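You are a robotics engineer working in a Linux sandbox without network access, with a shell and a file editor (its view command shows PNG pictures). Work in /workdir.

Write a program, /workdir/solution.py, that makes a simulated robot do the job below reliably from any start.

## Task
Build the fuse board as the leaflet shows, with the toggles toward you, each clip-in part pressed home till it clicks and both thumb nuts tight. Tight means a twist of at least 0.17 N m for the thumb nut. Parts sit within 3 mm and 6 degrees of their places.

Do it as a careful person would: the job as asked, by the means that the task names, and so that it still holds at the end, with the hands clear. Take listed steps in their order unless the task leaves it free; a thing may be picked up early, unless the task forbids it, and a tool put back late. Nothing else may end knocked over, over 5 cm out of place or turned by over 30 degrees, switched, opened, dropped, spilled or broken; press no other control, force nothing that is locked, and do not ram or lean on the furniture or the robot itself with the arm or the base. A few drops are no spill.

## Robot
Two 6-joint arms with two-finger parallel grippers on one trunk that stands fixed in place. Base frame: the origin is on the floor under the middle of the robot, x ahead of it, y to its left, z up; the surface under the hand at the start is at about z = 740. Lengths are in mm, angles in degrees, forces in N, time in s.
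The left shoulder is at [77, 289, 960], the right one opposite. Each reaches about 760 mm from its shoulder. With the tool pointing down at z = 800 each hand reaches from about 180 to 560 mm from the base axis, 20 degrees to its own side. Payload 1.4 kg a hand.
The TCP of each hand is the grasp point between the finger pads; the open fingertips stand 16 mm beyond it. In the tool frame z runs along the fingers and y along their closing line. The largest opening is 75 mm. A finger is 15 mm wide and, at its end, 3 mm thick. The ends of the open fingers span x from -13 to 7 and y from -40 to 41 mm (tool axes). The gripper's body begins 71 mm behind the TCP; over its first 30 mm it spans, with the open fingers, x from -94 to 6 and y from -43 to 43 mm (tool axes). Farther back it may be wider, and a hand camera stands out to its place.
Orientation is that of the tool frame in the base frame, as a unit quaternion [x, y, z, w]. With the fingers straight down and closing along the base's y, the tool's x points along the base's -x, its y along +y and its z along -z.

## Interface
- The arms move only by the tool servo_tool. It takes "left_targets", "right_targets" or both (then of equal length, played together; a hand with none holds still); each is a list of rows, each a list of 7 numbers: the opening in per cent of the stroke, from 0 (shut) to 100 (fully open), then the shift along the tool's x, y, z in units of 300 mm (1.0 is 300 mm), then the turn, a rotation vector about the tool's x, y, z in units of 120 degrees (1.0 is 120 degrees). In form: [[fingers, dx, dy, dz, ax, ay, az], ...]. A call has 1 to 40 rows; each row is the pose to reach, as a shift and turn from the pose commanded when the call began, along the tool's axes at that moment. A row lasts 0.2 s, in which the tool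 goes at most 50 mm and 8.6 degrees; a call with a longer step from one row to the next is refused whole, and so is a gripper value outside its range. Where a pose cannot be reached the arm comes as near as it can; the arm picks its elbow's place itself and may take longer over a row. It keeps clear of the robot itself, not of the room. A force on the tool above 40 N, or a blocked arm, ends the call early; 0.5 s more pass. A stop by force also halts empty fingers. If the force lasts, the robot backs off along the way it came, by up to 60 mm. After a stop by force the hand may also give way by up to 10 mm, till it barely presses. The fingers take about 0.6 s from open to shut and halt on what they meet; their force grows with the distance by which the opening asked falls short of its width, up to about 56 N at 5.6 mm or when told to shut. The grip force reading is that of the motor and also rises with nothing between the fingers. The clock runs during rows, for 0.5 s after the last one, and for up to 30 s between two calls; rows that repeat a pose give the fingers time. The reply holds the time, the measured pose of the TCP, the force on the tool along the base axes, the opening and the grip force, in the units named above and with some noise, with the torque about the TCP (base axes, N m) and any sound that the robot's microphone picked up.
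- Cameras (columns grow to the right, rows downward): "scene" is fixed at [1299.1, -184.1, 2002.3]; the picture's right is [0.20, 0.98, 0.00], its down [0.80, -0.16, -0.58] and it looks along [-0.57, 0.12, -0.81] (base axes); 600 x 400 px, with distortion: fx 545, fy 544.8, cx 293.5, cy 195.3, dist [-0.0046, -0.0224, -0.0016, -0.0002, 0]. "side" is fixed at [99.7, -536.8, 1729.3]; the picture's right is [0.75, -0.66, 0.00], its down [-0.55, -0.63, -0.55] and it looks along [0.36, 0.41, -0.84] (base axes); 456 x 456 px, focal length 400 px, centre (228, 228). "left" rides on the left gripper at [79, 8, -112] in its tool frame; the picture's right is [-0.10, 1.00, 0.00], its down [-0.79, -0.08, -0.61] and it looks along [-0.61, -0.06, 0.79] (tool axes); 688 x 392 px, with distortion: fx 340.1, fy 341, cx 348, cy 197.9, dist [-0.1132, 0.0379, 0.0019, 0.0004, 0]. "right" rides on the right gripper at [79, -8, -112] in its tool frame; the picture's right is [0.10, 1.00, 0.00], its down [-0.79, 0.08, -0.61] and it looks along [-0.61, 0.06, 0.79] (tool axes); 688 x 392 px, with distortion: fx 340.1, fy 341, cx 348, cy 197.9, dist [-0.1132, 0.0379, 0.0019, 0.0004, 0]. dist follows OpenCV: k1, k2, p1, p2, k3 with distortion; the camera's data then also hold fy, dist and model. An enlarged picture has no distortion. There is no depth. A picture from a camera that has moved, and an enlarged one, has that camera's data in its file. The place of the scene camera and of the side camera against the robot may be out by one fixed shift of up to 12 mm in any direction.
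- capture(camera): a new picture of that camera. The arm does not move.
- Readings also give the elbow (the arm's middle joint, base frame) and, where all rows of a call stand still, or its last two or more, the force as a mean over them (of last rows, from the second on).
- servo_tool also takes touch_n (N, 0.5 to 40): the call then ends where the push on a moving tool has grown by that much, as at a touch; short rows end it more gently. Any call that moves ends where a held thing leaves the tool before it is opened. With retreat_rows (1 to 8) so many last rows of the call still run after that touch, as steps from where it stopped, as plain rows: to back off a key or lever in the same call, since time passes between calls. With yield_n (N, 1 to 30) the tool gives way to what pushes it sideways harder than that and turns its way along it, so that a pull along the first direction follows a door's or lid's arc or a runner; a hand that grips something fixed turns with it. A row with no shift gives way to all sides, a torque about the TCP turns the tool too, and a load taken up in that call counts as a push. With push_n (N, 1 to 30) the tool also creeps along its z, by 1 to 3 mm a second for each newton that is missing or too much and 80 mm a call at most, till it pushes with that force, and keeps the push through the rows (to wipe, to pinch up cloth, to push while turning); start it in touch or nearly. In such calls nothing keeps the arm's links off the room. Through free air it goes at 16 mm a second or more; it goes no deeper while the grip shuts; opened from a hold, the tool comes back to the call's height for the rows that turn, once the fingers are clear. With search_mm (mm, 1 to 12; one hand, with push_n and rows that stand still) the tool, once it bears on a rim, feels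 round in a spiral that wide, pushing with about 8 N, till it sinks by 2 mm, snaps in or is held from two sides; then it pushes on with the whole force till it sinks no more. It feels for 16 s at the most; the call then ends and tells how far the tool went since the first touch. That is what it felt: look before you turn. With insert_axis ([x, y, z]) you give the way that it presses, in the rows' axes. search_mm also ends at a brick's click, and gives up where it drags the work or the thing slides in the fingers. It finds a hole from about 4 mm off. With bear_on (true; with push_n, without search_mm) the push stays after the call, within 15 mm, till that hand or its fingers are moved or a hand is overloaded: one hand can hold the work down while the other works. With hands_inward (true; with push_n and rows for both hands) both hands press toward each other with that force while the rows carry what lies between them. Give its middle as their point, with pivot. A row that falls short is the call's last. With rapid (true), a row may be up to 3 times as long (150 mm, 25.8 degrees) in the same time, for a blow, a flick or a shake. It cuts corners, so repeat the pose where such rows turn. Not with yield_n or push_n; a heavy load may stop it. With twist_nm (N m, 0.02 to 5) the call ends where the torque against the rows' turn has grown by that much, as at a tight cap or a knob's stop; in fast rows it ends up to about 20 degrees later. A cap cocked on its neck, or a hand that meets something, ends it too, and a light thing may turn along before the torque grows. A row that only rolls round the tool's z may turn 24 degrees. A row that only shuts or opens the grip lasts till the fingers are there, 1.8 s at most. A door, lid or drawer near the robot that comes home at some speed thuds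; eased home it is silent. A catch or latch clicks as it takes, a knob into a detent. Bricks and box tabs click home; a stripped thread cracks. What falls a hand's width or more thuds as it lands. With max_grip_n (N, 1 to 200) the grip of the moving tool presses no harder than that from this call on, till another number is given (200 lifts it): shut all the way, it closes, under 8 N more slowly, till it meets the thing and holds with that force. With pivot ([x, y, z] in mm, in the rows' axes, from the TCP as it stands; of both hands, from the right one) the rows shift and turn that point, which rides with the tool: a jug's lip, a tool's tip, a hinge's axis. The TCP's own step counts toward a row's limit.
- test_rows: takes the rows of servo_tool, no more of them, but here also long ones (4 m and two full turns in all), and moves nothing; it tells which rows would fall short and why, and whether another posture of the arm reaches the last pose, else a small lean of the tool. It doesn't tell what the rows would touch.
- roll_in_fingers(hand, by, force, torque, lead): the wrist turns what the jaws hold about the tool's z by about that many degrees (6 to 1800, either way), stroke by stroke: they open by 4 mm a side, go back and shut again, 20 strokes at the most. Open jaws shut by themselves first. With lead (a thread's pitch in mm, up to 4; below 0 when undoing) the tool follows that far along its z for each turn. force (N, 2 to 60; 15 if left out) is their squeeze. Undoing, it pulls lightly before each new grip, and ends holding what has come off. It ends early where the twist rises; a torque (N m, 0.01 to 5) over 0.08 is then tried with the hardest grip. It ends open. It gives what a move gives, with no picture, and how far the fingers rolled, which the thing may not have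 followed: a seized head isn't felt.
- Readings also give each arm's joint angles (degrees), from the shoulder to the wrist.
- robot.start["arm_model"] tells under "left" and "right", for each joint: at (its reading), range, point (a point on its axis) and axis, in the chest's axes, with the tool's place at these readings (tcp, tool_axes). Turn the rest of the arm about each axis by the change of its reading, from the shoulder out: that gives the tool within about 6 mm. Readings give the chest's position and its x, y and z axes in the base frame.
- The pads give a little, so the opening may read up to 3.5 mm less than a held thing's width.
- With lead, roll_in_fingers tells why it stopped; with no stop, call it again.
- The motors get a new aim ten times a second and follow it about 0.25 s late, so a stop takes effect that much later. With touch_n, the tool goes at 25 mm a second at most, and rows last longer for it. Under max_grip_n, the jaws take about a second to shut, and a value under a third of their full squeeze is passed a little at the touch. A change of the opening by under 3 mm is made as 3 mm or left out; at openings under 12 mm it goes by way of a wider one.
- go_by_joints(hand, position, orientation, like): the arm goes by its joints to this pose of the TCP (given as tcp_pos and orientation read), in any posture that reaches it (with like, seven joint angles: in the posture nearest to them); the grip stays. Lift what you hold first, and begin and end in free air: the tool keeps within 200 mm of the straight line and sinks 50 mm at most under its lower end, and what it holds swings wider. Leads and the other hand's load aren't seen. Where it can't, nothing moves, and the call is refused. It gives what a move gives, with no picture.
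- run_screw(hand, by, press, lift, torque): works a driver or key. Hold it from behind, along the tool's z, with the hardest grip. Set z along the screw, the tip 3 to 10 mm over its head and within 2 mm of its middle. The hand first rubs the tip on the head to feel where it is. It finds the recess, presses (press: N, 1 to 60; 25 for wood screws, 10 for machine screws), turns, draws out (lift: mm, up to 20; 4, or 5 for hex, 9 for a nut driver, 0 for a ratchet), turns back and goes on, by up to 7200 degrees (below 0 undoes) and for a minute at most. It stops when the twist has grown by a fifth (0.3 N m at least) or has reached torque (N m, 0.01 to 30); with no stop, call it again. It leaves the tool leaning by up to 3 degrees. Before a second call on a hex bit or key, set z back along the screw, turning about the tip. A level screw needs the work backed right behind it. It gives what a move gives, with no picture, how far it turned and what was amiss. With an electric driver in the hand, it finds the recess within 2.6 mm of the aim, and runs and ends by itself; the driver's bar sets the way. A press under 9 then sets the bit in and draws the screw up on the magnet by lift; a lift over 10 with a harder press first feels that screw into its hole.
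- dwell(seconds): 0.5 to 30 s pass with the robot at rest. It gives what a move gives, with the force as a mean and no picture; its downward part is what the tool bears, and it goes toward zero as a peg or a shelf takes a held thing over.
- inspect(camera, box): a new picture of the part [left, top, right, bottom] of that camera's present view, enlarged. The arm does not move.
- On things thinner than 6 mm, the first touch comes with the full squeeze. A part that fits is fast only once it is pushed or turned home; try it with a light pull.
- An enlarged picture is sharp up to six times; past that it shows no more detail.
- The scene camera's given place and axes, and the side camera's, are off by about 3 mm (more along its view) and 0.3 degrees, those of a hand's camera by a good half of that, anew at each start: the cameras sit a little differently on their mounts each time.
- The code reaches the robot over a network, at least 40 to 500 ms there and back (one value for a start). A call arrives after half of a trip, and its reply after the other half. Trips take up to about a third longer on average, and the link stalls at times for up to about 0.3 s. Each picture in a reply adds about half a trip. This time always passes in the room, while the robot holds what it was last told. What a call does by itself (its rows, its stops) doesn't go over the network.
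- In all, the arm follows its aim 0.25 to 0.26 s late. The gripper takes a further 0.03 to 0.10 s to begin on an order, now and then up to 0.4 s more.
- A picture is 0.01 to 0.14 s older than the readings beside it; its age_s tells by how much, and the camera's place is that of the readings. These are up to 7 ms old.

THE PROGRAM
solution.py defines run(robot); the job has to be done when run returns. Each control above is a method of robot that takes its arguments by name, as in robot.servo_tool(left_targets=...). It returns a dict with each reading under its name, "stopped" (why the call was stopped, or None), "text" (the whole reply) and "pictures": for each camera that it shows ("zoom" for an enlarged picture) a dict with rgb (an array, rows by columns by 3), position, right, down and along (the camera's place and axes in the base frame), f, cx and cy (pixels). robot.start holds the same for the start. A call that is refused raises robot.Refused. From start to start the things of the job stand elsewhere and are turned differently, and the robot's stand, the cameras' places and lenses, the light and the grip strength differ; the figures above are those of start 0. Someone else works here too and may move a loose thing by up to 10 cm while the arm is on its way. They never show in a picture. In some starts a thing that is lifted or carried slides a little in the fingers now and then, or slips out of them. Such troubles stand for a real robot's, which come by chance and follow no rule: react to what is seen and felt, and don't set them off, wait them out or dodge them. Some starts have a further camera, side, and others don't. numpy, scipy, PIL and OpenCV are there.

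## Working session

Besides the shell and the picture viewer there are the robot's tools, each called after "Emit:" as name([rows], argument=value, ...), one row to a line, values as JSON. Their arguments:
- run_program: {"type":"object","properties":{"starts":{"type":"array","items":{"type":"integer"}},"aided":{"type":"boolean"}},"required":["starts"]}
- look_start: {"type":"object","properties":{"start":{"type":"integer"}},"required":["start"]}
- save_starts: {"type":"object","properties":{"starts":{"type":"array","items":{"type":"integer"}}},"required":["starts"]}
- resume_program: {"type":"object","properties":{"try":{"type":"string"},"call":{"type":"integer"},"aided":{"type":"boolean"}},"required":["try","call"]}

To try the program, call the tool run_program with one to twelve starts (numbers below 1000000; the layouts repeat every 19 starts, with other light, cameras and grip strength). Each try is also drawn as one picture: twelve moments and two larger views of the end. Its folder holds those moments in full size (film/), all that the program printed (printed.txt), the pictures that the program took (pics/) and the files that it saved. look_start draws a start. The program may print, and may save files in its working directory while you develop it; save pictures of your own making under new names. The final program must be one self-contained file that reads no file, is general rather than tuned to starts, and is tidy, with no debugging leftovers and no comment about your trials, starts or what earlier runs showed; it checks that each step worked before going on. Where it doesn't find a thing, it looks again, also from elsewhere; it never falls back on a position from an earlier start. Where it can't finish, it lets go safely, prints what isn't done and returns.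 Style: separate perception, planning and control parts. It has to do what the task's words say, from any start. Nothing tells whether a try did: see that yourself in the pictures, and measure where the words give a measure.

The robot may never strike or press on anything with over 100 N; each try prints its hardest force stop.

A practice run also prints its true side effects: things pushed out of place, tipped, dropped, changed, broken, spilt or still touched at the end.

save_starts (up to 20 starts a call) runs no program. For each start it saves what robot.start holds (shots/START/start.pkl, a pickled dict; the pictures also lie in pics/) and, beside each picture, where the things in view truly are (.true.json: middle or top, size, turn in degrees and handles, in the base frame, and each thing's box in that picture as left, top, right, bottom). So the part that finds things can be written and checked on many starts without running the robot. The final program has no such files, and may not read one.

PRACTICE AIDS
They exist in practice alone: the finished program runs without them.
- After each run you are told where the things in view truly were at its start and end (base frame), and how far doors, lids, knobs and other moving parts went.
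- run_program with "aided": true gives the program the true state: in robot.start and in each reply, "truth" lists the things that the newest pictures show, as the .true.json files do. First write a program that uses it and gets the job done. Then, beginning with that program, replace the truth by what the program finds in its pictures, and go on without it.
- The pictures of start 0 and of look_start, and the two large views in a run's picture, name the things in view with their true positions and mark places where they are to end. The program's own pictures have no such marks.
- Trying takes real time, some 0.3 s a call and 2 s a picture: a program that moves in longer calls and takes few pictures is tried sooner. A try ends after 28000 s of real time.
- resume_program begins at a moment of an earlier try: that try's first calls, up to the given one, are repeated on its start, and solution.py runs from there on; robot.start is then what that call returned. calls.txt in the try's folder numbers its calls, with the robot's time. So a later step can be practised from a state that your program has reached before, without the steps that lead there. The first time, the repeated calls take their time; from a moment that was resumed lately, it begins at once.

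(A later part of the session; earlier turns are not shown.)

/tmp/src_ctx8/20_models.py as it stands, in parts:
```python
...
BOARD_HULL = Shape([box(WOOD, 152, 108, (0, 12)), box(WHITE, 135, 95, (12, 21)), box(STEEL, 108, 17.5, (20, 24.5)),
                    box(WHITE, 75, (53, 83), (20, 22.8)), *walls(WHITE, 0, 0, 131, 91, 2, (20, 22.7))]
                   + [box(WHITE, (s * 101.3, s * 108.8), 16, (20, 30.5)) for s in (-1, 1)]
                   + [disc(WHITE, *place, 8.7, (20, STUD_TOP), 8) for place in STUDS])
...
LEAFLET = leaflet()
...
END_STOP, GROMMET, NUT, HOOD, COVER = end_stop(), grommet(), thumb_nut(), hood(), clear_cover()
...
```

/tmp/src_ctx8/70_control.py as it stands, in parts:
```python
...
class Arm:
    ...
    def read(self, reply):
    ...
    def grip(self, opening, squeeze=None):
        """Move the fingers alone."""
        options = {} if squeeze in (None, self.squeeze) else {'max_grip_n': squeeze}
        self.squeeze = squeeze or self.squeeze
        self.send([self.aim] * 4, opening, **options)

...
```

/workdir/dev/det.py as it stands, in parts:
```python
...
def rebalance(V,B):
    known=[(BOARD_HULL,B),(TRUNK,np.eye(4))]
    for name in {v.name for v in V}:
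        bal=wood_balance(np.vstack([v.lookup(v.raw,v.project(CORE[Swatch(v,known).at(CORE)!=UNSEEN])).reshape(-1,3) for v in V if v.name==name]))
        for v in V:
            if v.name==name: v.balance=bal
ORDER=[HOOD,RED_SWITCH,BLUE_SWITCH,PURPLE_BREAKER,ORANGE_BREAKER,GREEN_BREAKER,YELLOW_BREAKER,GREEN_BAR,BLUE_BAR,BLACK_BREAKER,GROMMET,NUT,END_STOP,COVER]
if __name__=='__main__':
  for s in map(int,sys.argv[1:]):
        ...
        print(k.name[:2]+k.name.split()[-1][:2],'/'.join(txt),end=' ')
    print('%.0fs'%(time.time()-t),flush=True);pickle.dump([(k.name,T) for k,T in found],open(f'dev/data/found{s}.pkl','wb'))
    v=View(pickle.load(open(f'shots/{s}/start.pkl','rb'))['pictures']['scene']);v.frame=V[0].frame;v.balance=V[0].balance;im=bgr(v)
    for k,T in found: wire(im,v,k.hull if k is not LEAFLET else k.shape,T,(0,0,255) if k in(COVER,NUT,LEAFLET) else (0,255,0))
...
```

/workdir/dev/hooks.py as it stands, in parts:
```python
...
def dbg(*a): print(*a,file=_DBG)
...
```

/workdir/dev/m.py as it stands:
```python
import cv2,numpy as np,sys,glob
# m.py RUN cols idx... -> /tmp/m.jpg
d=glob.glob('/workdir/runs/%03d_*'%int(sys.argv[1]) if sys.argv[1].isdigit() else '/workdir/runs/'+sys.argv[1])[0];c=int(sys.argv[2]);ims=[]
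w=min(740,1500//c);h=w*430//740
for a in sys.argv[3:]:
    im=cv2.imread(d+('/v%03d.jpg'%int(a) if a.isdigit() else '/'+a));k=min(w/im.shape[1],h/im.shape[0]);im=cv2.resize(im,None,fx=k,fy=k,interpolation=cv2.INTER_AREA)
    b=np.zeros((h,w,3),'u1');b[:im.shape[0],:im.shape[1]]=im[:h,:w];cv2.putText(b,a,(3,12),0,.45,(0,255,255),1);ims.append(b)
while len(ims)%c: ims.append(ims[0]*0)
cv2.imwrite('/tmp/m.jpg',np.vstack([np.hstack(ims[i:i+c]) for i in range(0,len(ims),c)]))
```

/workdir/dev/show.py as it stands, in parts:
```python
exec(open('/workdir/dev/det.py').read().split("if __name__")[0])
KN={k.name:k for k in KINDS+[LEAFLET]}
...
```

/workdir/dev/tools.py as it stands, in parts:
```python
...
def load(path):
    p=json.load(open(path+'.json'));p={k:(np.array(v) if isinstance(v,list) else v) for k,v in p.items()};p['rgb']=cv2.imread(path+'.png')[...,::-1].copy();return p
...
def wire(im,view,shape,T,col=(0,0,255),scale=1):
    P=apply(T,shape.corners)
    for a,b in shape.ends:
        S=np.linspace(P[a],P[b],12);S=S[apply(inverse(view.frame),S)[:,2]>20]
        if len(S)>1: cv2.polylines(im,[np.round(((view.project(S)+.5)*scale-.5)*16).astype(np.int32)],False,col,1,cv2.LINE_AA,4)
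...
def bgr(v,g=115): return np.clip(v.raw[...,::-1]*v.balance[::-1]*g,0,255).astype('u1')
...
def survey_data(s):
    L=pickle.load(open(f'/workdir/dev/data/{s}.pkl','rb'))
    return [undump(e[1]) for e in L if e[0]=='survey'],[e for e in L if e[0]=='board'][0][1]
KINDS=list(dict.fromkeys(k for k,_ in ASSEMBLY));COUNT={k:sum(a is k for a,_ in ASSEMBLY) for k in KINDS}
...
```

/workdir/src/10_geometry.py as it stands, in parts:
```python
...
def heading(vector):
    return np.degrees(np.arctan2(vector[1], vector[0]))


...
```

Emit:
run_program(starts=[20,40,60,80,124,147,167,187], aided=true)

```text
start 20: the program ran to its end; ended at 820 s after 383 calls; force stops 0; side effects: fuse stop2 on the floor; picture: runs/047_start20/film.png
truly, at the start (base frame, mm): fuse board hood middle [686.0, 351.0, 772.0], turned -112.0 degrees; red toggle main switch middle [397.0, -534.0, 758.0], turned 87.0 degrees; blue toggle safety switch middle [514.0, -578.0, 758.0], turned -135.0 degrees; green toggle breaker middle [477.0, -399.0, 776.0], turned -72.0 degrees; orange toggle breaker middle [572.0, -317.0, 776.0], turned -119.0 degrees; black toggle breaker middle [426.0, -461.0, 776.0], turned -100.0 degrees; black toggle breaker middle [609.0, -413.0, 776.0], turned -111.0 degrees; purple toggle breaker middle [440.0, -245.0, 776.0], turned -107.0 degrees; yellow toggle breaker middle [632.0, -518.0, 776.0], turned -55.0 degrees; end stop middle [635.0, -241.0, 745.0], turned -54.0 degrees; end stop middle [622.0, -26.0, 745.0], turned 179.0 degrees; blue terminal bar middle [299.0, -307.0, 747.0], turned -153.0 degrees; green terminal bar middle [379.0, -340.0, 747.0], turned -96.0 degrees; cable grommet middle [338.0, 9.0, 752.0], turned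 -111.0 degrees; cable grommet middle [525.0, 131.0, 752.0], turned -124.0 degrees; cable grommet middle [306.0, 327.0, 752.0], turned 102.0 degrees
truly, at the end (base frame, mm): fuse board hood middle [686.0, 351.0, 772.0], turned -112.0 degrees; red toggle main switch middle [345.0, -545.0, 758.0], turned 88.0 degrees; blue toggle safety switch middle [521.0, -586.0, 758.0], turned -127.0 degrees; green toggle breaker middle [477.0, -399.0, 776.0], turned -72.0 degrees; orange toggle breaker middle [572.0, -317.0, 776.0], turned -119.0 degrees; black toggle breaker middle [426.0, -461.0, 776.0], turned -100.0 degrees; black toggle breaker middle [609.0, -413.0, 776.0], turned -111.0 degrees; purple toggle breaker middle [440.0, -245.0, 776.0], turned -107.0 degrees; yellow toggle breaker middle [632.0, -518.0, 776.0], turned -55.0 degrees; end stop middle [328.0, 247.0, 745.0], turned -41.0 degrees; end stop middle [903.0, -951.0, 5.0], turned -98.0 degrees; blue terminal bar middle [413.0, -4.0, 769.0], turned -90.0 degrees; green terminal bar middle [413.0, -100.0, 769.0], turned 90.0 degrees; cable grommet middle [553.0, 10.0, 770.0], turned -67.0 degrees; cable grommet middle [553.0, -50.0, 770.0], turned 141.0 degrees; cable grommet middle [553.0, -110.0, 770.0], turned 166.0 degrees

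start 40: the program ran to its end; ended at 1143 s after 455 calls; force stops 0; side effects: none; picture: runs/047_start40/film.png
truly, at the start (base frame, mm): fuse board hood middle [706.0, 386.0, 772.0], turned 97.0 degrees; red toggle main switch middle [652.0, 97.0, 758.0], turned 155.0 degrees; blue toggle safety switch middle [484.0, -471.0, 758.0], turned 4.0 degrees; green toggle breaker middle [486.0, -312.0, 776.0], turned -80.0 degrees; orange toggle breaker middle [592.0, -176.0, 776.0], turned -83.0 degrees; black toggle breaker middle [468.0, -362.0, 776.0], turned -85.0 degrees; black toggle breaker middle [726.0, -294.0, 776.0], turned -86.0 degrees; purple toggle breaker middle [492.0, -271.0, 776.0], turned -92.0 degrees; yellow toggle breaker middle [653.0, -414.0, 776.0], turned -79.0 degrees; end stop middle [678.0, -143.0, 745.0], turned -32.0 degrees; end stop middle [280.0, 26.0, 745.0], turned -43.0 degrees; blue terminal bar middle [374.0, -199.0, 747.0], turned 30.0 degrees; green terminal bar middle [261.0, -153.0, 747.0], turned 94.0 degrees; cable grommet middle [375.0, 491.0, 752.0], turned -135.0 degrees; cable grommet middle [395.0, 226.0, 752.0], turned -20.0 degrees; cable grommet middle [335.0, 109.0, 752.0], turned 86.0 degrees
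truly, at the end (base frame, mm): fuse board hood middle [706.0, 386.0, 772.0], turned 97.0 degrees; red toggle main switch middle [652.0, 97.0, 758.0], turned 155.0 degrees; blue toggle safety switch middle [484.0, -471.0, 758.0], turned 4.0 degrees; green toggle breaker middle [486.0, -312.0, 776.0], turned -80.0 degrees; orange toggle breaker middle [592.0, -176.0, 776.0], turned -83.0 degrees; black toggle breaker middle [468.0, -362.0, 776.0], turned -85.0 degrees; black toggle breaker middle [726.0, -294.0, 776.0], turned -86.0 degrees; purple toggle breaker middle [492.0, -271.0, 776.0], turned -92.0 degrees; yellow toggle breaker middle [653.0, -414.0, 776.0], turned -79.0 degrees; end stop middle [678.0, -143.0, 745.0], turned -32.0 degrees; end stop middle [280.0, 26.0, 745.0], turned -43.0 degrees; blue terminal bar middle [374.0, -199.0, 747.0], turned 30.0 degrees; green terminal bar middle [261.0, -153.0, 747.0], turned 94.0 degrees; cable grommet middle [375.0, 491.0, 752.0], turned -135.0 degrees; cable grommet middle [395.0, 226.0, 752.0], turned -20.0 degrees; cable grommet middle [335.0, 109.0, 752.0], turned 86.0 degrees

start 60: the program ran to its end; ended at 1848 s after 894 calls; force stops 0; side effects: none; picture: runs/047_start60/film.png
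truly, at the start (base frame, mm): fuse board hood middle [667.0, 325.0, 772.0], turned -90.0 degrees; red toggle main switch middle [776.0, -394.0, 758.0], turned 87.0 degrees; blue toggle safety switch middle [343.0, -337.0, 758.0], turned 36.0 degrees; green toggle breaker middle [466.0, -349.0, 776.0], turned -111.0 degrees; orange toggle breaker middle [546.0, -256.0, 776.0], turned -98.0 degrees; black toggle breaker middle [569.0, -346.0, 776.0], turned -85.0 degrees; black toggle breaker middle [670.0, -294.0, 776.0], turned -96.0 degrees; purple toggle breaker middle [426.0, -254.0, 776.0], turned -88.0 degrees; yellow toggle breaker middle [671.0, -418.0, 776.0], turned -59.0 degrees; end stop middle [407.0, -187.0, 745.0], turned 137.0 degrees; end stop middle [338.0, -80.0, 745.0], turned -32.0 degrees; blue terminal bar middle [558.0, -191.0, 747.0], turned 41.0 degrees; green terminal bar middle [351.0, -438.0, 747.0], turned -12.0 degrees; cable grommet middle [328.0, 17.0, 752.0], turned 27.0 degrees; cable grommet middle [374.0, 121.0, 752.0], turned -37.0 degrees; cable grommet middle [696.0, 119.0, 752.0], turned -158.0 degrees
truly, at the end (base frame, mm): fuse board hood middle [667.0, 325.0, 772.0], turned -90.0 degrees; red toggle main switch middle [535.0, 72.0, 796.0], turned -90.0 degrees; blue toggle safety switch middle [535.0, 36.0, 796.0], turned -90.0 degrees; green toggle breaker middle [535.0, 9.0, 796.0], turned -90.0 degrees; orange toggle breaker middle [535.0, -9.0, 796.0], turned -90.0 degrees; black toggle breaker middle [535.0, -45.0, 796.0], turned -90.0 degrees; black toggle breaker middle [535.0, -27.0, 796.0], turned -90.0 degrees; purple toggle breaker middle [535.0, -63.0, 796.0], turned -90.0 degrees; yellow toggle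 breaker middle [535.0, -81.0, 796.0], turned -90.0 degrees; end stop middle [535.0, 96.0, 777.0], turned -90.0 degrees; end stop middle [535.0, -96.0, 777.0], turned -90.0 degrees; blue terminal bar middle [463.0, 46.0, 769.0], turned 90.0 degrees; green terminal bar middle [463.0, -50.0, 769.0], turned 90.0 degrees; cable grommet middle [603.0, 60.0, 770.0], turned 26.0 degrees; cable grommet middle [603.0, 0.0, 770.0], turned -17.0 degrees; cable grommet middle [603.0, -60.0, 770.0], turned -154.0 degrees

start 80: the program ran to its end; ended at 668 s after 305 calls; force stops 0; side effects: fuse grommet1 is still touched; picture: runs/047_start80/film.png
truly, at the start (base frame, mm): fuse board hood middle [749.0, 315.0, 772.0], turned 33.0 degrees; red toggle main switch middle [641.0, -168.0, 758.0], turned 17.0 degrees; blue toggle safety switch middle [656.0, -294.0, 776.0], turned -61.0 degrees; green toggle breaker middle [370.0, -322.0, 776.0], turned -86.0 degrees; orange toggle breaker middle [518.0, -306.0, 776.0], turned -87.0 degrees; black toggle breaker middle [460.0, -485.0, 776.0], turned -95.0 degrees; black toggle breaker middle [491.0, -410.0, 776.0], turned -60.0 degrees; purple toggle breaker middle [481.0, -348.0, 776.0], turned -90.0 degrees; yellow toggle breaker middle [724.0, -485.0, 776.0], turned -123.0 degrees; end stop middle [318.0, -55.0, 745.0], turned 178.0 degrees; end stop middle [624.0, -52.0, 745.0], turned 48.0 degrees; blue terminal bar middle [296.0, -142.0, 747.0], turned -12.0 degrees; green terminal bar middle [316.0, -429.0, 747.0], turned -92.0 degrees; cable grommet middle [289.0, 126.0, 752.0], turned -5.0 degrees; cable grommet middle [516.0, 171.0, 752.0], turned 49.0 degrees; cable grommet middle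 [444.0, 123.0, 752.0], turned -22.0 degrees
truly, at the end (base frame, mm): fuse board hood middle [749.0, 315.0, 772.0], turned 33.0 degrees; red toggle main switch middle [641.0, -168.0, 758.0], turned 17.0 degrees; blue toggle safety switch middle [656.0, -294.0, 776.0], turned -61.0 degrees; green toggle breaker middle [370.0, -322.0, 776.0], turned -86.0 degrees; orange toggle breaker middle [518.0, -306.0, 776.0], turned -87.0 degrees; black toggle breaker middle [460.0, -485.0, 776.0], turned -95.0 degrees; black toggle breaker middle [491.0, -410.0, 776.0], turned -60.0 degrees; purple toggle breaker middle [481.0, -348.0, 776.0], turned -90.0 degrees; yellow toggle breaker middle [724.0, -485.0, 776.0], turned -123.0 degrees; end stop middle [318.0, -55.0, 745.0], turned 178.0 degrees; end stop middle [633.0, 97.0, 745.0], turned 46.0 degrees; blue terminal bar middle [413.0, -4.0, 769.0], turned 90.0 degrees; green terminal bar middle [413.0, -100.0, 769.0], turned 91.0 degrees; cable grommet middle [550.0, -51.0, 811.0], turned -32.0 degrees; cable grommet middle [553.0, 10.0, 770.0], turned 24.0 degrees; cable grommet middle [444.0, 123.0, 752.0], turned -22.0 degrees

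start 124: the program ran to its end; ended at 3027 s after 1262 calls; force stops 0; side effects: none; picture: runs/047_start124/film.png
truly, at the start (base frame, mm): fuse board hood middle [732.0, 245.0, 772.0], turned 132.0 degrees; red toggle main switch middle [671.0, -318.0, 758.0], turned -27.0 degrees; blue toggle safety switch middle [736.0, -559.0, 758.0], turned 67.0 degrees; green toggle breaker middle [371.0, -462.0, 776.0], turned -55.0 degrees; orange toggle breaker middle [358.0, -365.0, 776.0], turned -89.0 degrees; black toggle breaker middle [453.0, -526.0, 776.0], turned -86.0 degrees; black toggle breaker middle [502.0, -468.0, 776.0], turned -105.0 degrees; purple toggle breaker middle [455.0, -326.0, 776.0], turned -97.0 degrees; yellow toggle breaker middle [619.0, -548.0, 776.0], turned -78.0 degrees; end stop middle [635.0, -203.0, 745.0], turned 71.0 degrees; end stop middle [596.0, -436.0, 745.0], turned 76.0 degrees; blue terminal bar middle [305.0, -131.0, 747.0], turned -171.0 degrees; green terminal bar middle [311.0, -547.0, 747.0], turned 13.0 degrees; cable grommet middle [628.0, -32.0, 752.0], turned -1.0 degrees; cable grommet middle [249.0, -61.0, 752.0], turned -88.0 degrees; cable grommet middle [473.0, 179.0, 752.0], turned -150.0 degrees
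truly, at the end (base frame, mm): fuse board hood middle [485.0, -99.0, 789.0], turned 90.0 degrees; red toggle main switch middle [485.0, -28.0, 796.0], turned -90.0 degrees; blue toggle safety switch middle [485.0, -64.0, 796.0], turned -90.0 degrees; green toggle breaker middle [485.0, -91.0, 796.0], turned -90.0 degrees; orange toggle breaker middle [485.0, -109.0, 796.0], turned -90.0 degrees; black toggle breaker middle [485.0, -145.0, 796.0], turned -90.0 degrees; black toggle breaker middle [485.0, -127.0, 796.0], turned -90.0 degrees; purple toggle breaker middle [485.0, -163.0, 796.0], turned -90.0 degrees; yellow toggle breaker middle [485.0, -181.0, 796.0], turned -90.0 degrees; end stop middle [485.0, -195.0, 777.0], turned -90.0 degrees; blue terminal bar middle [413.0, -54.0, 769.0], turned -90.0 degrees; green terminal bar middle [413.0, -150.0, 769.0], turned 90.0 degrees; cable grommet middle [553.0, -100.0, 770.0], turned -74.0 degrees; cable grommet middle [553.0, -40.0, 770.0], turned -173.0 degrees; cable grommet middle [553.0, -160.0, 770.0], turned 146.0 degrees; thumb nut middle [549.0, -212.0, 815.0], turned -61.0 degrees

start 147: the program did not end by itself; ended at 143 s after 79 calls; force stops 0; side effects: none; picture: runs/047_start147/film.png
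truly, at the start (base frame, mm): fuse board hood middle [671.0, 312.0, 772.0], turned -10.0 degrees; red toggle main switch middle [580.0, -283.0, 758.0], turned -88.0 degrees; blue toggle safety switch middle [420.0, -555.0, 758.0], turned -53.0 degrees; green toggle breaker middle [502.0, -398.0, 776.0], turned -97.0 degrees; orange toggle breaker middle [521.0, -212.0, 776.0], turned -89.0 degrees; black toggle breaker middle [484.0, -441.0, 776.0], turned -93.0 degrees; black toggle breaker middle [604.0, -434.0, 776.0], turned -100.0 degrees; purple toggle breaker middle [470.0, -290.0, 776.0], turned -117.0 degrees; yellow toggle breaker middle [577.0, -492.0, 776.0], turned -85.0 degrees; end stop middle [301.0, -432.0, 745.0], turned 59.0 degrees; end stop middle [317.0, -139.0, 745.0], turned -136.0 degrees; blue terminal bar middle [803.0, -370.0, 747.0], turned 140.0 degrees; green terminal bar middle [387.0, -292.0, 747.0], turned -95.0 degrees; cable grommet middle [399.0, 303.0, 752.0], turned 0.0 degrees; cable grommet middle [436.0, 412.0, 752.0], turned -1.0 degrees; cable grommet middle [274.0, 302.0, 752.0], turned 154.0 degrees
truly, at the end (base frame, mm): fuse board hood middle [671.0, 312.0, 772.0], turned -10.0 degrees; red toggle main switch middle [580.0, -283.0, 758.0], turned -88.0 degrees; blue toggle safety switch middle [420.0, -555.0, 758.0], turned -53.0 degrees; green toggle breaker middle [502.0, -398.0, 776.0], turned -97.0 degrees; orange toggle breaker middle [521.0, -212.0, 776.0], turned -89.0 degrees; black toggle breaker middle [484.0, -441.0, 776.0], turned -93.0 degrees; black toggle breaker middle [604.0, -434.0, 776.0], turned -100.0 degrees; purple toggle breaker middle [470.0, -290.0, 776.0], turned -117.0 degrees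; yellow toggle breaker middle [577.0, -492.0, 776.0], turned -85.0 degrees; end stop middle [301.0, -432.0, 745.0], turned 59.0 degrees; end stop middle [317.0, -139.0, 745.0], turned -136.0 degrees; blue terminal bar middle [803.0, -370.0, 747.0], turned 140.0 degrees; green terminal bar middle [387.0, -292.0, 747.0], turned -95.0 degrees; cable grommet middle [399.0, 303.0, 752.0], turned 0.0 degrees; cable grommet middle [436.0, 412.0, 752.0], turned -1.0 degrees; cable grommet middle [274.0, 302.0, 752.0], turned 154.0 degrees

start 167: the program ran to its end; ended at 730 s after 311 calls; force stops 1, the hardest at 40 N; side effects: none; picture: runs/047_start167/film.png
truly, at the start (base frame, mm): fuse board hood middle [692.0, 321.0, 772.0], turned -71.0 degrees; red toggle main switch middle [438.0, -563.0, 758.0], turned -69.0 degrees; blue toggle safety switch middle [295.0, -403.0, 758.0], turned -110.0 degrees; green toggle breaker middle [574.0, -342.0, 776.0], turned -106.0 degrees; orange toggle breaker middle [549.0, -284.0, 776.0], turned -85.0 degrees; black toggle breaker middle [446.0, -441.0, 776.0], turned -105.0 degrees; black toggle breaker middle [681.0, -368.0, 776.0], turned -100.0 degrees; purple toggle breaker middle [447.0, -319.0, 776.0], turned -81.0 degrees; yellow toggle breaker middle [590.0, -488.0, 776.0], turned -85.0 degrees; end stop middle [357.0, -223.0, 745.0], turned -28.0 degrees; end stop middle [262.0, -299.0, 745.0], turned -68.0 degrees; blue terminal bar middle [330.0, -146.0, 747.0], turned -159.0 degrees; green terminal bar middle [786.0, -429.0, 747.0], turned 15.0 degrees; cable grommet middle [625.0, 59.0, 752.0], turned 144.0 degrees; cable grommet middle [241.0, 291.0, 752.0], turned -160.0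 degrees; cable grommet middle [224.0, 432.0, 752.0], turned -155.0 degrees
truly, at the end (base frame, mm): fuse board hood middle [692.0, 321.0, 772.0], turned -71.0 degrees; red toggle main switch middle [438.0, -563.0, 758.0], turned -69.0 degrees; blue toggle safety switch middle [295.0, -403.0, 758.0], turned -110.0 degrees; green toggle breaker middle [574.0, -342.0, 776.0], turned -106.0 degrees; orange toggle breaker middle [549.0, -284.0, 776.0], turned -85.0 degrees; black toggle breaker middle [446.0, -441.0, 776.0], turned -105.0 degrees; black toggle breaker middle [681.0, -368.0, 776.0], turned -100.0 degrees; purple toggle breaker middle [447.0, -319.0, 776.0], turned -81.0 degrees; yellow toggle breaker middle [589.0, -488.0, 776.0], turned -85.0 degrees; end stop middle [357.0, -223.0, 745.0], turned -28.0 degrees; end stop middle [262.0, -299.0, 745.0], turned -68.0 degrees; blue terminal bar middle [413.0, -4.0, 769.0], turned -90.0 degrees; green terminal bar middle [797.0, -432.0, 747.0], turned 17.0 degrees; cable grommet middle [625.0, 59.0, 752.0], turned 144.0 degrees; cable grommet middle [241.0, 291.0, 752.0], turned -160.0 degrees; cable grommet middle [224.0, 432.0, 752.0], turned -155.0 degrees

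start 187: the program ran to its end; ended at 864 s after 359 calls; force stops 0; side effects: fuse grommet2 is still touched; picture: runs/047_start187/film.png
truly, at the start (base frame, mm): fuse board hood middle [778.0, 214.0, 772.0], turned 161.0 degrees; red toggle main switch middle [650.0, -128.0, 758.0], turned -56.0 degrees; blue toggle safety switch middle [633.0, -361.0, 758.0], turned -150.0 degrees; green toggle breaker middle [369.0, -387.0, 776.0], turned -89.0 degrees; orange toggle breaker middle [547.0, -271.0, 776.0], turned -80.0 degrees; black toggle breaker middle [415.0, -513.0, 776.0], turned -83.0 degrees; black toggle breaker middle [587.0, -452.0, 776.0], turned -99.0 degrees; purple toggle breaker middle [472.0, -361.0, 776.0], turned -74.0 degrees; yellow toggle breaker middle [583.0, -554.0, 776.0], turned -64.0 degrees; end stop middle [339.0, -29.0, 745.0], turned -171.0 degrees; end stop middle [662.0, 40.0, 745.0], turned -108.0 degrees; blue terminal bar middle [703.0, -496.0, 747.0], turned 116.0 degrees; green terminal bar middle [397.0, -596.0, 747.0], turned 60.0 degrees; cable grommet middle [352.0, -210.0, 752.0], turned -30.0 degrees; cable grommet middle [425.0, 438.0, 752.0], turned 126.0 degrees; cable grommet middle [217.0, 98.0, 752.0], turned 150.0 degrees
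truly, at the end (base frame, mm): fuse board hood middle [778.0, 214.0, 772.0], turned 161.0 degrees; red toggle main switch middle [650.0, -128.0, 758.0], turned -56.0 degrees; blue toggle safety switch middle [633.0, -361.0, 758.0], turned -150.0 degrees; green toggle breaker middle [369.0, -387.0, 776.0], turned -89.0 degrees; orange toggle breaker middle [547.0, -271.0, 776.0], turned -80.0 degrees; black toggle breaker middle [415.0, -513.0, 776.0], turned -83.0 degrees; black toggle breaker middle [311.0, 164.0, 776.0], turned -29.0 degrees; purple toggle breaker middle [472.0, -361.0, 776.0], turned -74.0 degrees; yellow toggle breaker middle [583.0, -554.0, 776.0], turned -64.0 degrees; end stop middle [339.0, -29.0, 745.0], turned -171.0 degrees; end stop middle [662.0, 40.0, 745.0], turned -108.0 degrees; blue terminal bar middle [413.0, -54.0, 769.0], turned 90.0 degrees; green terminal bar middle [413.0, -150.0, 769.0], turned 91.0 degrees; cable grommet middle [553.0, -40.0, 770.0], turned -21.0 degrees; cable grommet middle [553.0, -160.0, 787.0], turned -151.0 degrees; cable grommet middle [553.0, -100.0, 770.0], turned -26.0 degrees
```

```bash
cd /workdir; cat > dev/sum.sh <<'E'
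#!/bin/bash
# sum.sh RUN : per start, only the troubles with the move before each
for d in /workdir/runs/$1_*; do echo "== $(basename $d) $(grep -h '^END' $d/dbg.txt) side=$(ls $d/pics | grep -c side)"; python3 - $d/dbg.txt ${2:-14} <<'P'
import sys,re
out=[];move=ck=None;L=open(sys.argv[1]).read().split('\n')
for i,l in enumerate(L):
    if l.startswith('CHECK'): ck=l.split()[1]
    if l.startswith('MOVE'): move=re.sub(r' grip.*goal',' ->',l)[5:].rsplit(' ',1)[0];move=re.sub(r' +',' ',move)
    if l.startswith('TROUBLE'):
        t=l[8:].split(" ['");out.append('  ck%s %s | %s @%s'%(ck,move,t[0][:90],'>'.join(re.findall(r"\w+",t[-1])[1:4])))
    if l.startswith('FAILED'): out.append('  FAILED ck%s '%ck+[x for x in L[i:] if x and not x.startswith('END')][-1][-150:])
n=int(sys.argv[2]);print('\n'.join(out if len(out)<=n else out[:n-3]+['  ... %d more'%(len(out)-n)]+out[-3:]))
P
done
E
chmod +x dev/sum.sh; dev/sum.sh 047 8; cat runs/047_start147/printed.txt | tail -3; tail -3 runs/047_start147/dbg.txt
```

```text
== 047_start124 END rss 584 cpu 209 side=2
  ck281 grommet right seat 3.4 at [ 275. -117.] -> [ 550.7 -161.2 756.9] | the grommet did not click @clip_in
  ck319 grommet right seat 3.1 at [ 550. -159.] -> [ 550.7 -161.2 756.9] | the grommet did not click @clip_in
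  ck337 grommet right seat 3.9 at [ 554. -164.] -> [ 550.7 -161.2 756.9] | the grommet did not click @clip_in
  ck443 red main switch right set down 8.7 at [ 668. -319.] -> [ 275. -226. 757.8] | the red main switch does not sit in the fingers as it should @take>look_at_held>refit_held
  ck837 end stop right set down 11.9 at [ 633. -205.] -> [ 305.3 -369.2 744.9] | the end stop is not where it was @take>approach>relocate
== 047_start147  side=2

== 047_start167 END rss 578 cpu 81 side=2
  ck132 green terminal bar right drag 39.5 at [ 786. -429.] -> [ 752.8 -417.3 747. ] | the green terminal bar did not follow the fingers @drag
  ck156 green terminal bar right drag 39.4 at [ 786. -429.] -> [ 753. -417.5 747. ] | the green terminal bar did not follow the fingers @drag
  ck178 green terminal bar right drag 38.9 at [ 785. -429.] -> [ 751.5 -417.5 747. ] | the green terminal bar did not follow the fingers @drag
  ck199 green terminal bar right drag 38.8 at [ 785. -429.] -> [ 751.3 -417.5 747. ] | the green terminal bar did not follow the fingers @drag
  ck220 green terminal bar right drag 38.8 at [ 784. -429.] -> [ 751.2 -417.6 746.9] | the green terminal bar did not follow the fingers @drag
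  ... 1 more
  ck270 green terminal bar right drag 39.8 at [ 788. -431.] -> [ 754.7 -419.3 746.9] | stopped in row 10 (right hand): the force on the tool passed its limit at 40 N (the readin @drag>move>follow
  ck285 green terminal bar right drag 39.9 at [ 787. -429.] -> [ 754. -417.4 746.3] | the green terminal bar lies otherwise than was thought @drag>approach
  FAILED ck289 <run_path>.Trouble: the green terminal bar did not follow the fingers
== 047_start187 END rss 548 cpu 149 side=2
  ck73 blue terminal bar right drag 37.3 at [ 702. -498.] -> [ 650. -459.2 747. ] | the right hand cannot reach a pose @drag>reach>move
  ck344 grommet right seat 3.3 at [ 274. -189.] -> [ 551. -161.1 757.1] | the right hand cannot reach a pose @clip_in>enter>line_up
  ck359 grommet right seat 3.3 at [ 274. -189.] -> [ 551. -161.1 757.1] | no way to move it was found @
  ck359 grommet right seat 3.3 at [ 274. -189.] -> [ 551. -161.1 757.1] | no way to move it was found @
  ck359 grommet right seat 3.3 at [ 274. -189.] -> [ 551. -161.1 757.1] | no way to move it was found @
  ... 2 more
  ck359 grommet right seat 3.3 at [ 274. -189.] -> [ 551. -161.1 757.1] | no way to move it was found @
  ck359 grommet right seat 3.3 at [ 274. -189.] -> [ 551. -161.1 757.1] | no way to move it was found @
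  FAILED ck359 <run_path>.Trouble: no way to move it was found
== 047_start20 END rss 619 cpu 123 side=2
  ck82 end stop right set down 9.4 at [621. -25.] -> [ 535.6 -624.3 744.9] | the end stop is not where it was @set_down>relocate
  ck82 end stop right set down 9.4 at [621. -25.] -> [ 535.6 -624.3 744.9] | the end stop is not to be found @search
  ck336 end stop right set down 9.8 at [ 636. -240.] -> [257.6 264.3 744.9] | the end stop has slipped from the fingers @set_down>hover_over>travel
  ck336 end stop right set down 9.8 at [ 636. -240.] -> [257.6 264.3 744.9] | the left arm fell short @search>travel>follow
  ck354 end stop right set down 9.8 at [ 636. -240.] -> [257.6 264.3 744.9] | the left arm fell short @take_stock>overview>travel
  ... 3 more
  ck354 end stop right set down 9.8 at [ 636. -240.] -> [257.6 264.3 744.9] | the right arm fell short @withdraw>move>follow
  ck354 end stop right set down 9.8 at [ 636. -240.] -> [257.6 264.3 744.9] | the right arm fell short @withdraw>move>follow
  FAILED ck354 <run_path>.Trouble: the right arm fell short
== 047_start40 END rss 572 cpu 449 side=2
  ck95 None | no way to move it was found @
  ck135 None | no way to move it was found @
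  ck175 None | no way to move it was found @
  ck215 None | no way to move it was found @
  ck255 None | no way to move it was found @
  ... 1 more
  ck335 None | no way to move it was found @
  ck375 None | no way to move it was found @
  FAILED ck415 <run_path>.Trouble: no way to move it was found
== 047_start60 END rss 592 cpu 224 side=2
  ck102 blue terminal bar left seat 3.5 at [340. -1.] -> [462.6 46.5 756.8] | the blue terminal bar did not click @clip_in
  ck263 grommet left set down 11.8 at [695. 121.] -> [292.5 193.5 740. ] | the grommet is not where it was @set_down>relocate
  ck728 purple breaker right seat 3.7 at [ 425. -254.] -> [534.8 -62.3 758.5] | the purple breaker has slipped from the fingers @take>lift>move
  ck832 end stop right seat 6.8 at [339. -79.] -> [534.9 -94.3 758.5] | the end stop lies otherwise than was thought @take>approach
  ck892 hood left set down 10.4 at [666. 326.] -> [379.2 280.2 740. ] | the left hand has no straight way in @take>approach>plan_approach
  ... 5 more
  ck894 hood left set down 10.4 at [666. 326.] -> [379.2 280.2 740. ] | the left hand has no straight way in @take>approach>plan_approach
  ck894 hood left set down 10.4 at [666. 326.] -> [379.2 280.2 740. ] | the left hand has no straight way in @take>approach>plan_approach
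  FAILED ck894 <run_path>.Trouble: the left hand has no straight way in
== 047_start80 END rss 581 cpu 119 side=2
  ck104 blue terminal bar right hand over 6.5 at [ 295. -142.] -> [334.9 -8.3 933. ] | the left hand cannot reach a pose @hand_over>posture
  ck121 blue terminal bar right hand over 5.4 at [340. -1.] -> [334.9 -8.3 933. ] | the left hand cannot reach a pose @hand_over>posture
  ck139 blue terminal bar left seat 1.2 at [341. -2.] -> [412.4 -4.4 756.9] | the blue terminal bar did not click @clip_in
  ck270 grommet right seat 4.8 at [289. 126.] -> [552.3 -50.7 756.9] | the grommet did not click @clip_in
  ck305 grommet right seat 4.8 at [289. 126.] -> [552.3 -50.7 756.9] | no way to move it was found @
  ... 4 more
  ck305 grommet right seat 4.8 at [289. 126.] -> [552.3 -50.7 756.9] | no way to move it was found @
  ck305 grommet right seat 4.8 at [289. 126.] -> [552.3 -50.7 756.9] | no way to move it was found @
  FAILED ck305 <run_path>.Trouble: no way to move it was found
CHECKPOINT 79 t 143.2
CHECKPOINT 79 t 143.2
STEP 0 blue terminal bar
```

```bash
cd /workdir; sed -n 1,22p runs/047_start20/dbg.txt | cut -c1-210; echo ...; grep -n -A32 "^STEP 5" runs/047_start20/dbg.txt | cut -c1-230; python3 dev/m.py 047_start20 4 1 2 3 4 5 6 7 8
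```

```text
    anchor [0.5, -0.3, 0.6] clicks 0
    anchor [0.8, 0.3, 0.3] clicks 0
stock [('hoho', 686, 353), ('clco', 228, 16), ('resw', 410, -475), ('pubr', 441, -245), ('grbr', 476, -397), ('orbr', 573, -317), ('yebr', 633, -518), ('blbr', 610, -412), ('blbr', 420, -552), ('grba', 376, -33
CHECKPOINT 82 t 144.4
MOVE end stop right set down 9.4 at [621. -25.] grip [-13.6   0.   29.5] [ 0.8  0.  -0.6] [0.6 0.  0.8] 48.0 goal [ 535.6 -624.3  744.9] 73s
    settle 1 [-0.1 -0.  -0.2  0.2 -0.1 -0.1]
    reach [ 1.1 -1.  -0.3  0.2  0.2 -0.1] q [ 30.  67.  58.  24. 108.  26.]
    grip right (0, 200) 47.0 58.9
    refit [ 0.1  0.   0.2 -0.4  0.6 -0.2] TRUE-est [-0.1 -0.3 -1.5] tilt 90 yaw -128.0
    refit [-0.2  0.1  0.   0.6  1.2  0.3] TRUE-est [ 2.9 -1.4  1. ] tilt 91 yaw 161.0
    settle 2 [-0.4  1.1  0.4 -0.2 -0.3  0.2]
    anchor [-3.3, 3.0, 13.0] clicks 0
      said[104] heard: thud, thud
    grip right (60.0,) 59.9 0.0
TROUBLE the end stop is not where it was ['carry_out', 'set_down', 'relocate']
TROUBLE the end stop is not to be found ['recover', 'search']
CHECKPOINT 115 t 210.1
CHECKPOINT 115 t 210.1
STEP 0 blue terminal bar
MOVE blue terminal bar right hand over 6.4 at [ 300. -306.] grip [ 25.  -13.   11.8] [0. 1. 0.] [-1.  0.  0.] 23.6 goal [341.4  -6.5 930. ] 4s
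    settle 1 [-0.8 -0.8 -0.7  0.   0.   0.1]
    reach [ 0.4 -0.3  0.6  0.   0.1  0.1] q [  4.  25. 132.  25.  90. -23.]
...
168:STEP 5 end stop
169-MOVE end stop right set down 9.8 at [ 636. -240.] grip [-13.6 -10.3  21. ] [0.8 0.6 0. ] [ 0.6 -0.8  0. ] 30.0 goal [257.6 264.3 744.9] 4s
170-    settle 1 [ 0.5 -0.6 -0.3 -0.1  0.   0. ]
171-    reach [ 0.1 -0.7 -0.1  0.   0.1 -0.1] q [  1.  57.  78.  15.  69. -30.]
172-    grip right (0, 200) 28.6 59.2
173-    refit [-0.1  0.  -0.  -0.6  0.6 -0.3] TRUE-est [ 2.5  2.2 -2.3] tilt 90 yaw 46.0
174-      said[347] stopped in row 5 (right hand): the held thing left the tool; the commanded pose is now the measured one
175-TROUBLE the end stop has slipped from the fingers ['carry_out', 'set_down', 'hover_over', 'travel', 'follow', 'send']
176-    anchor [0.9, 1.4, 1.1] clicks 2
177-    grip right (24,) 24.0 0.1
178-      said[351] left hand out of reach, approached as far as the arm can: row 11 (row 11: the arm would meet the other arm; short by 17.0 mm and 1.0 degrees)
179-TROUBLE the left arm fell short ['recover', 'search', 'travel', 'follow', 'send']
180-    anchor [-2.6, 1.5, -1.5] clicks 3
181-CHECKPOINT 354 t 790.0
182-      said[371] left hand out of reach, approached as far as the arm can: row 8 (row 8: the arm would meet the other arm; short by 15.0 mm and 3.0 degrees)
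183-TROUBLE the left arm fell short ['plan', 'take_stock', 'overview', 'travel', 'follow', 'send']
184-    anchor [-0.7, 1.7, -2.3] clicks 3
185-      said[373] right hand out of reach, approached as far as the arm can: row 1 (row 1: the arm would meet the other arm; short by 13.0 mm and 2.0 degrees)
186-TROUBLE the right arm fell short ['recover', 'withdraw', 'move', 'follow', 'send']
187-    anchor [1.9, 4.9, 0.1] clicks 2
188-      said[375] right hand out of reach, approached as far as the arm can: row 3 (row 3: the arm would meet the other arm; short by 27.0 mm and 2.0 degrees)
189-TROUBLE the right arm fell short ['recover', 'withdraw', 'move', 'follow', 'send']
190-    anchor [-1.6, -3.6, -2.6] clicks 2
191-      said[377] right hand out of reach, approached as far as the arm can: row 3 (row 3: the arm would meet the other arm; short by 27.0 mm and 2.0 degrees)
192-TROUBLE the right arm fell short ['recover', 'withdraw', 'move', 'follow', 'send']
193-    anchor [-1.0, -3.8, -1.9] clicks 2
194-      said[379] right hand out of reach, approached as far as the arm can: row 2 (row 2: the arm would meet the other arm; short by 3.0 mm and 0.0 degrees)
195-TROUBLE the right arm fell short ['recover', 'withdraw', 'move', 'follow', 'send']
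196-    anchor [-0.6, -3.2, -2.7] clicks 2
197-      said[381] right hand out of reach, approached as far as the arm can: row 2 (row 2: the arm would meet the other arm; short by 3.0 mm and 0.0 degrees)
198-TROUBLE the right arm fell short ['recover', 'withdraw', 'move', 'follow', 'send']
199-    anchor [-1.5, -4.2, -2.2] clicks 2
200-      said[383] right hand out of reach, approached as far as the arm can: row 3 (row 3: the arm would meet the other arm; short by 27.0 mm and 2.0 degrees)
```

View /tmp/m.jpg

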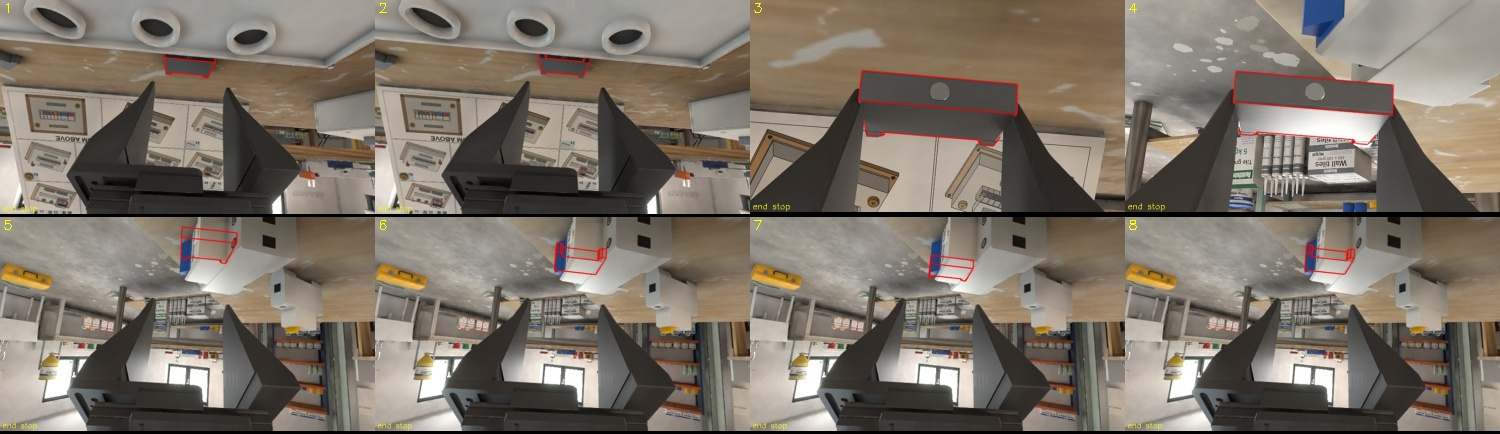

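```bash
cd /workdir; grep -n -A8 "^def survey_data\|^def true_of" dev/tools.py | head -30; for d in runs/047_*; do s=${d##*start}; f=$(ls $d/survey*.pkl | sort -V | head -1); cp $f dev/data/$s.pkl; done; ls -la dev/data/20.pkl; sed -i "s#shots/{s}/#shots/{s%19}/#g" dev/det.py dev/tools.py; export OMP_NUM_THREADS=1 OPENBLAS_NUM_THREADS=1;  (python3 dev/det.py 20 40 60 80 > /tmp/l1.txt 2>&1 & python3 dev/det.py 124 147 167 187 > /tmp/l2.txt 2>&1; wait); cat /tmp/l1.txt /tmp/l2.txt
```

```text
66:def survey_data(s):
67-    L=pickle.load(open(f'/workdir/dev/data/{s}.pkl','rb'))
68-    return [undump(e[1]) for e in L if e[0]=='survey'],[e for e in L if e[0]=='board'][0][1]
69-KINDS=list(dict.fromkeys(k for k,_ in ASSEMBLY));COUNT={k:sum(a is k for a,_ in ASSEMBLY) for k in KINDS}
70:def true_of(s,kind):
71-    w=kind.name.split();return [t for t in truth(s) if w[0] in t['name'] and w[-1] in t['name']]
-rw-r--r-- 1 agent agent 8705132 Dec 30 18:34 dev/data/20.pkl
20 [264. -67.] -91 1s hoho 70 resw 37(59!!!) blsw NONE pubr 77 orbr 71 grbr 73 yebr 55 grba 52 blba 51 blbr 55/31(95!!!) grgr 74/66/62 thnu 75/71 enst 67/64 clco 61 26s
40 [271.  97.] -89 1s hoho NONE resw NONE blsw 51 pubr 31 orbr NONE grbr 51(5) yebr 51 grba 46(5) blba NONE blbr 55/50 grgr 54/41(13!!!)/38 thnu 48/41 enst 53(5)/56 clco 49 45s
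60 [241. -65.] -83 1s hoho 76 resw 74 blsw 66 pubr 65 orbr 74 grbr 69 yebr 65 grba 62 blba 53 blbr 62/60 grgr 80/77/69 thnu 70/55 enst 76/65 clco 61 17s
80 [ 239. -103.] -89 1s hoho 73 resw 76 blsw 74 pubr 65 orbr 66 grbr 67 yebr 62 grba 63 blba 60 blbr 58/59 grgr 71/66/64 thnu 82/65 enst 71/70 clco 64 17s
124 [265. -67.] -91 1s hoho 73 resw 63 blsw 66 pubr 79 orbr 70 grbr 68 yebr 65 grba 59 blba 65 blbr 63/57 grgr 75/72/66 thnu 70/61 enst 79/68 clco 64 17s
147 [184.  -3.] -90 1s hoho 61 resw 79 blsw 74 pubr 76 orbr 76 grbr 72 yebr 67 grba 76 blba 53 blbr 64/63 grgr 66/64/56 thnu 69/65 enst 68/66 clco 60 19s
167 [190. -25.] -93 1s hoho 71 resw 69 blsw 68 pubr 66 orbr 76 grbr 73 yebr 60 grba 68 blba 65 blbr 61/55 grgr 61/61/51 thnu 80/69 enst 67/49 clco 60 18s
187 [257. -55.] -89 1s hoho 74 resw 79 blsw 73 pubr 74 orbr 74 grbr 69 yebr 65 grba 71 blba 58 blbr 66/61 grgr 80/74/68 thnu 78/66 enst 73/68 clco 56 17s
```

```bash
cd /workdir; cat > dev/sv.py <<'E'
exec(open('/workdir/dev/det.py').read().split("if __name__")[0])
s=int(sys.argv[1]);V,B=survey_data(s);rebalance(V,B);F=[({k.name:k for k in KINDS+[LEAFLET]}[n],T) for n,T in pickle.load(open(f'dev/data/found{s}.pkl','rb'))]
print(B[:2,3],heading(B[:3,0]),[(i,v.name) for i,v in enumerate(V)])
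ims=[]
for i in map(int,sys.argv[2:]):
    v=V[i];im=bgr(v)
    for k,T in F+[(None,B)]: wire(im,v,BOARD_HULL if k is None else k.hull if k is not LEAFLET else k.shape,T,(0,0,255) if k in(COVER,NUT,LEAFLET,None) else (0,255,0))
    im=cv2.resize(im,(500,int(500*im.shape[0]/im.shape[1])),interpolation=cv2.INTER_AREA);c=np.zeros((330,500,3),'u1');c[:min(330,len(im))]=im[:330];cv2.putText(c,str(i),(3,15),0,.6,(0,255,255));ims.append(c)
ims+=[ims[0]*0]*(-len(ims)%3)
cv2.imwrite('/tmp/m.jpg',np.vstack([np.hstack(ims[i:i+3]) for i in range(0,len(ims),3)]))
E
python3 dev/sv.py 40 0 1 5 7 12 19 | cut -c1-60
```

```text
[464.56 -94.9 ] -91.21989450995872 [(0, 'scene'), (1, 'scene
```

View /tmp/m.jpg

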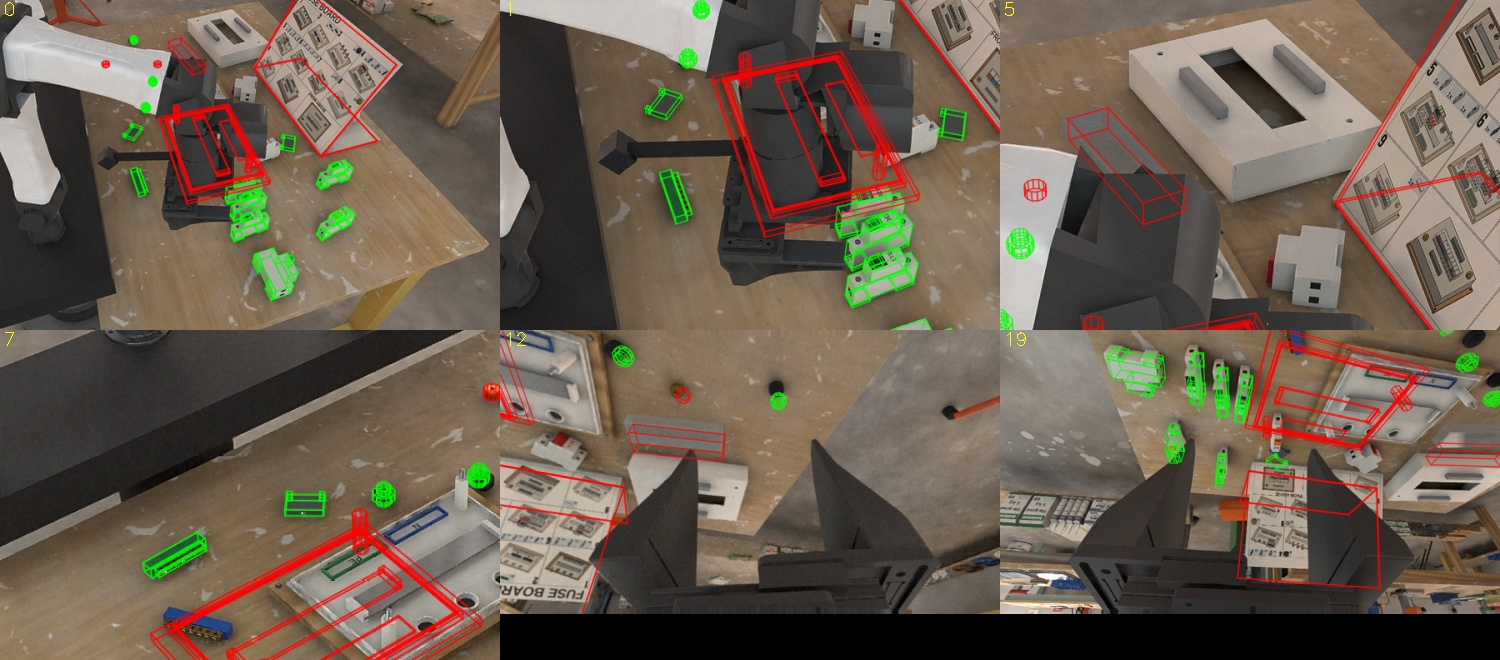

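```bash
cd /workdir; python3 dev/sv.py 20 0 3 6 19 20 21 | cut -c1-60
```

```text
[485.3  -49.63] -89.93197157451928 [(0, 'scene'), (1, 'scene
```

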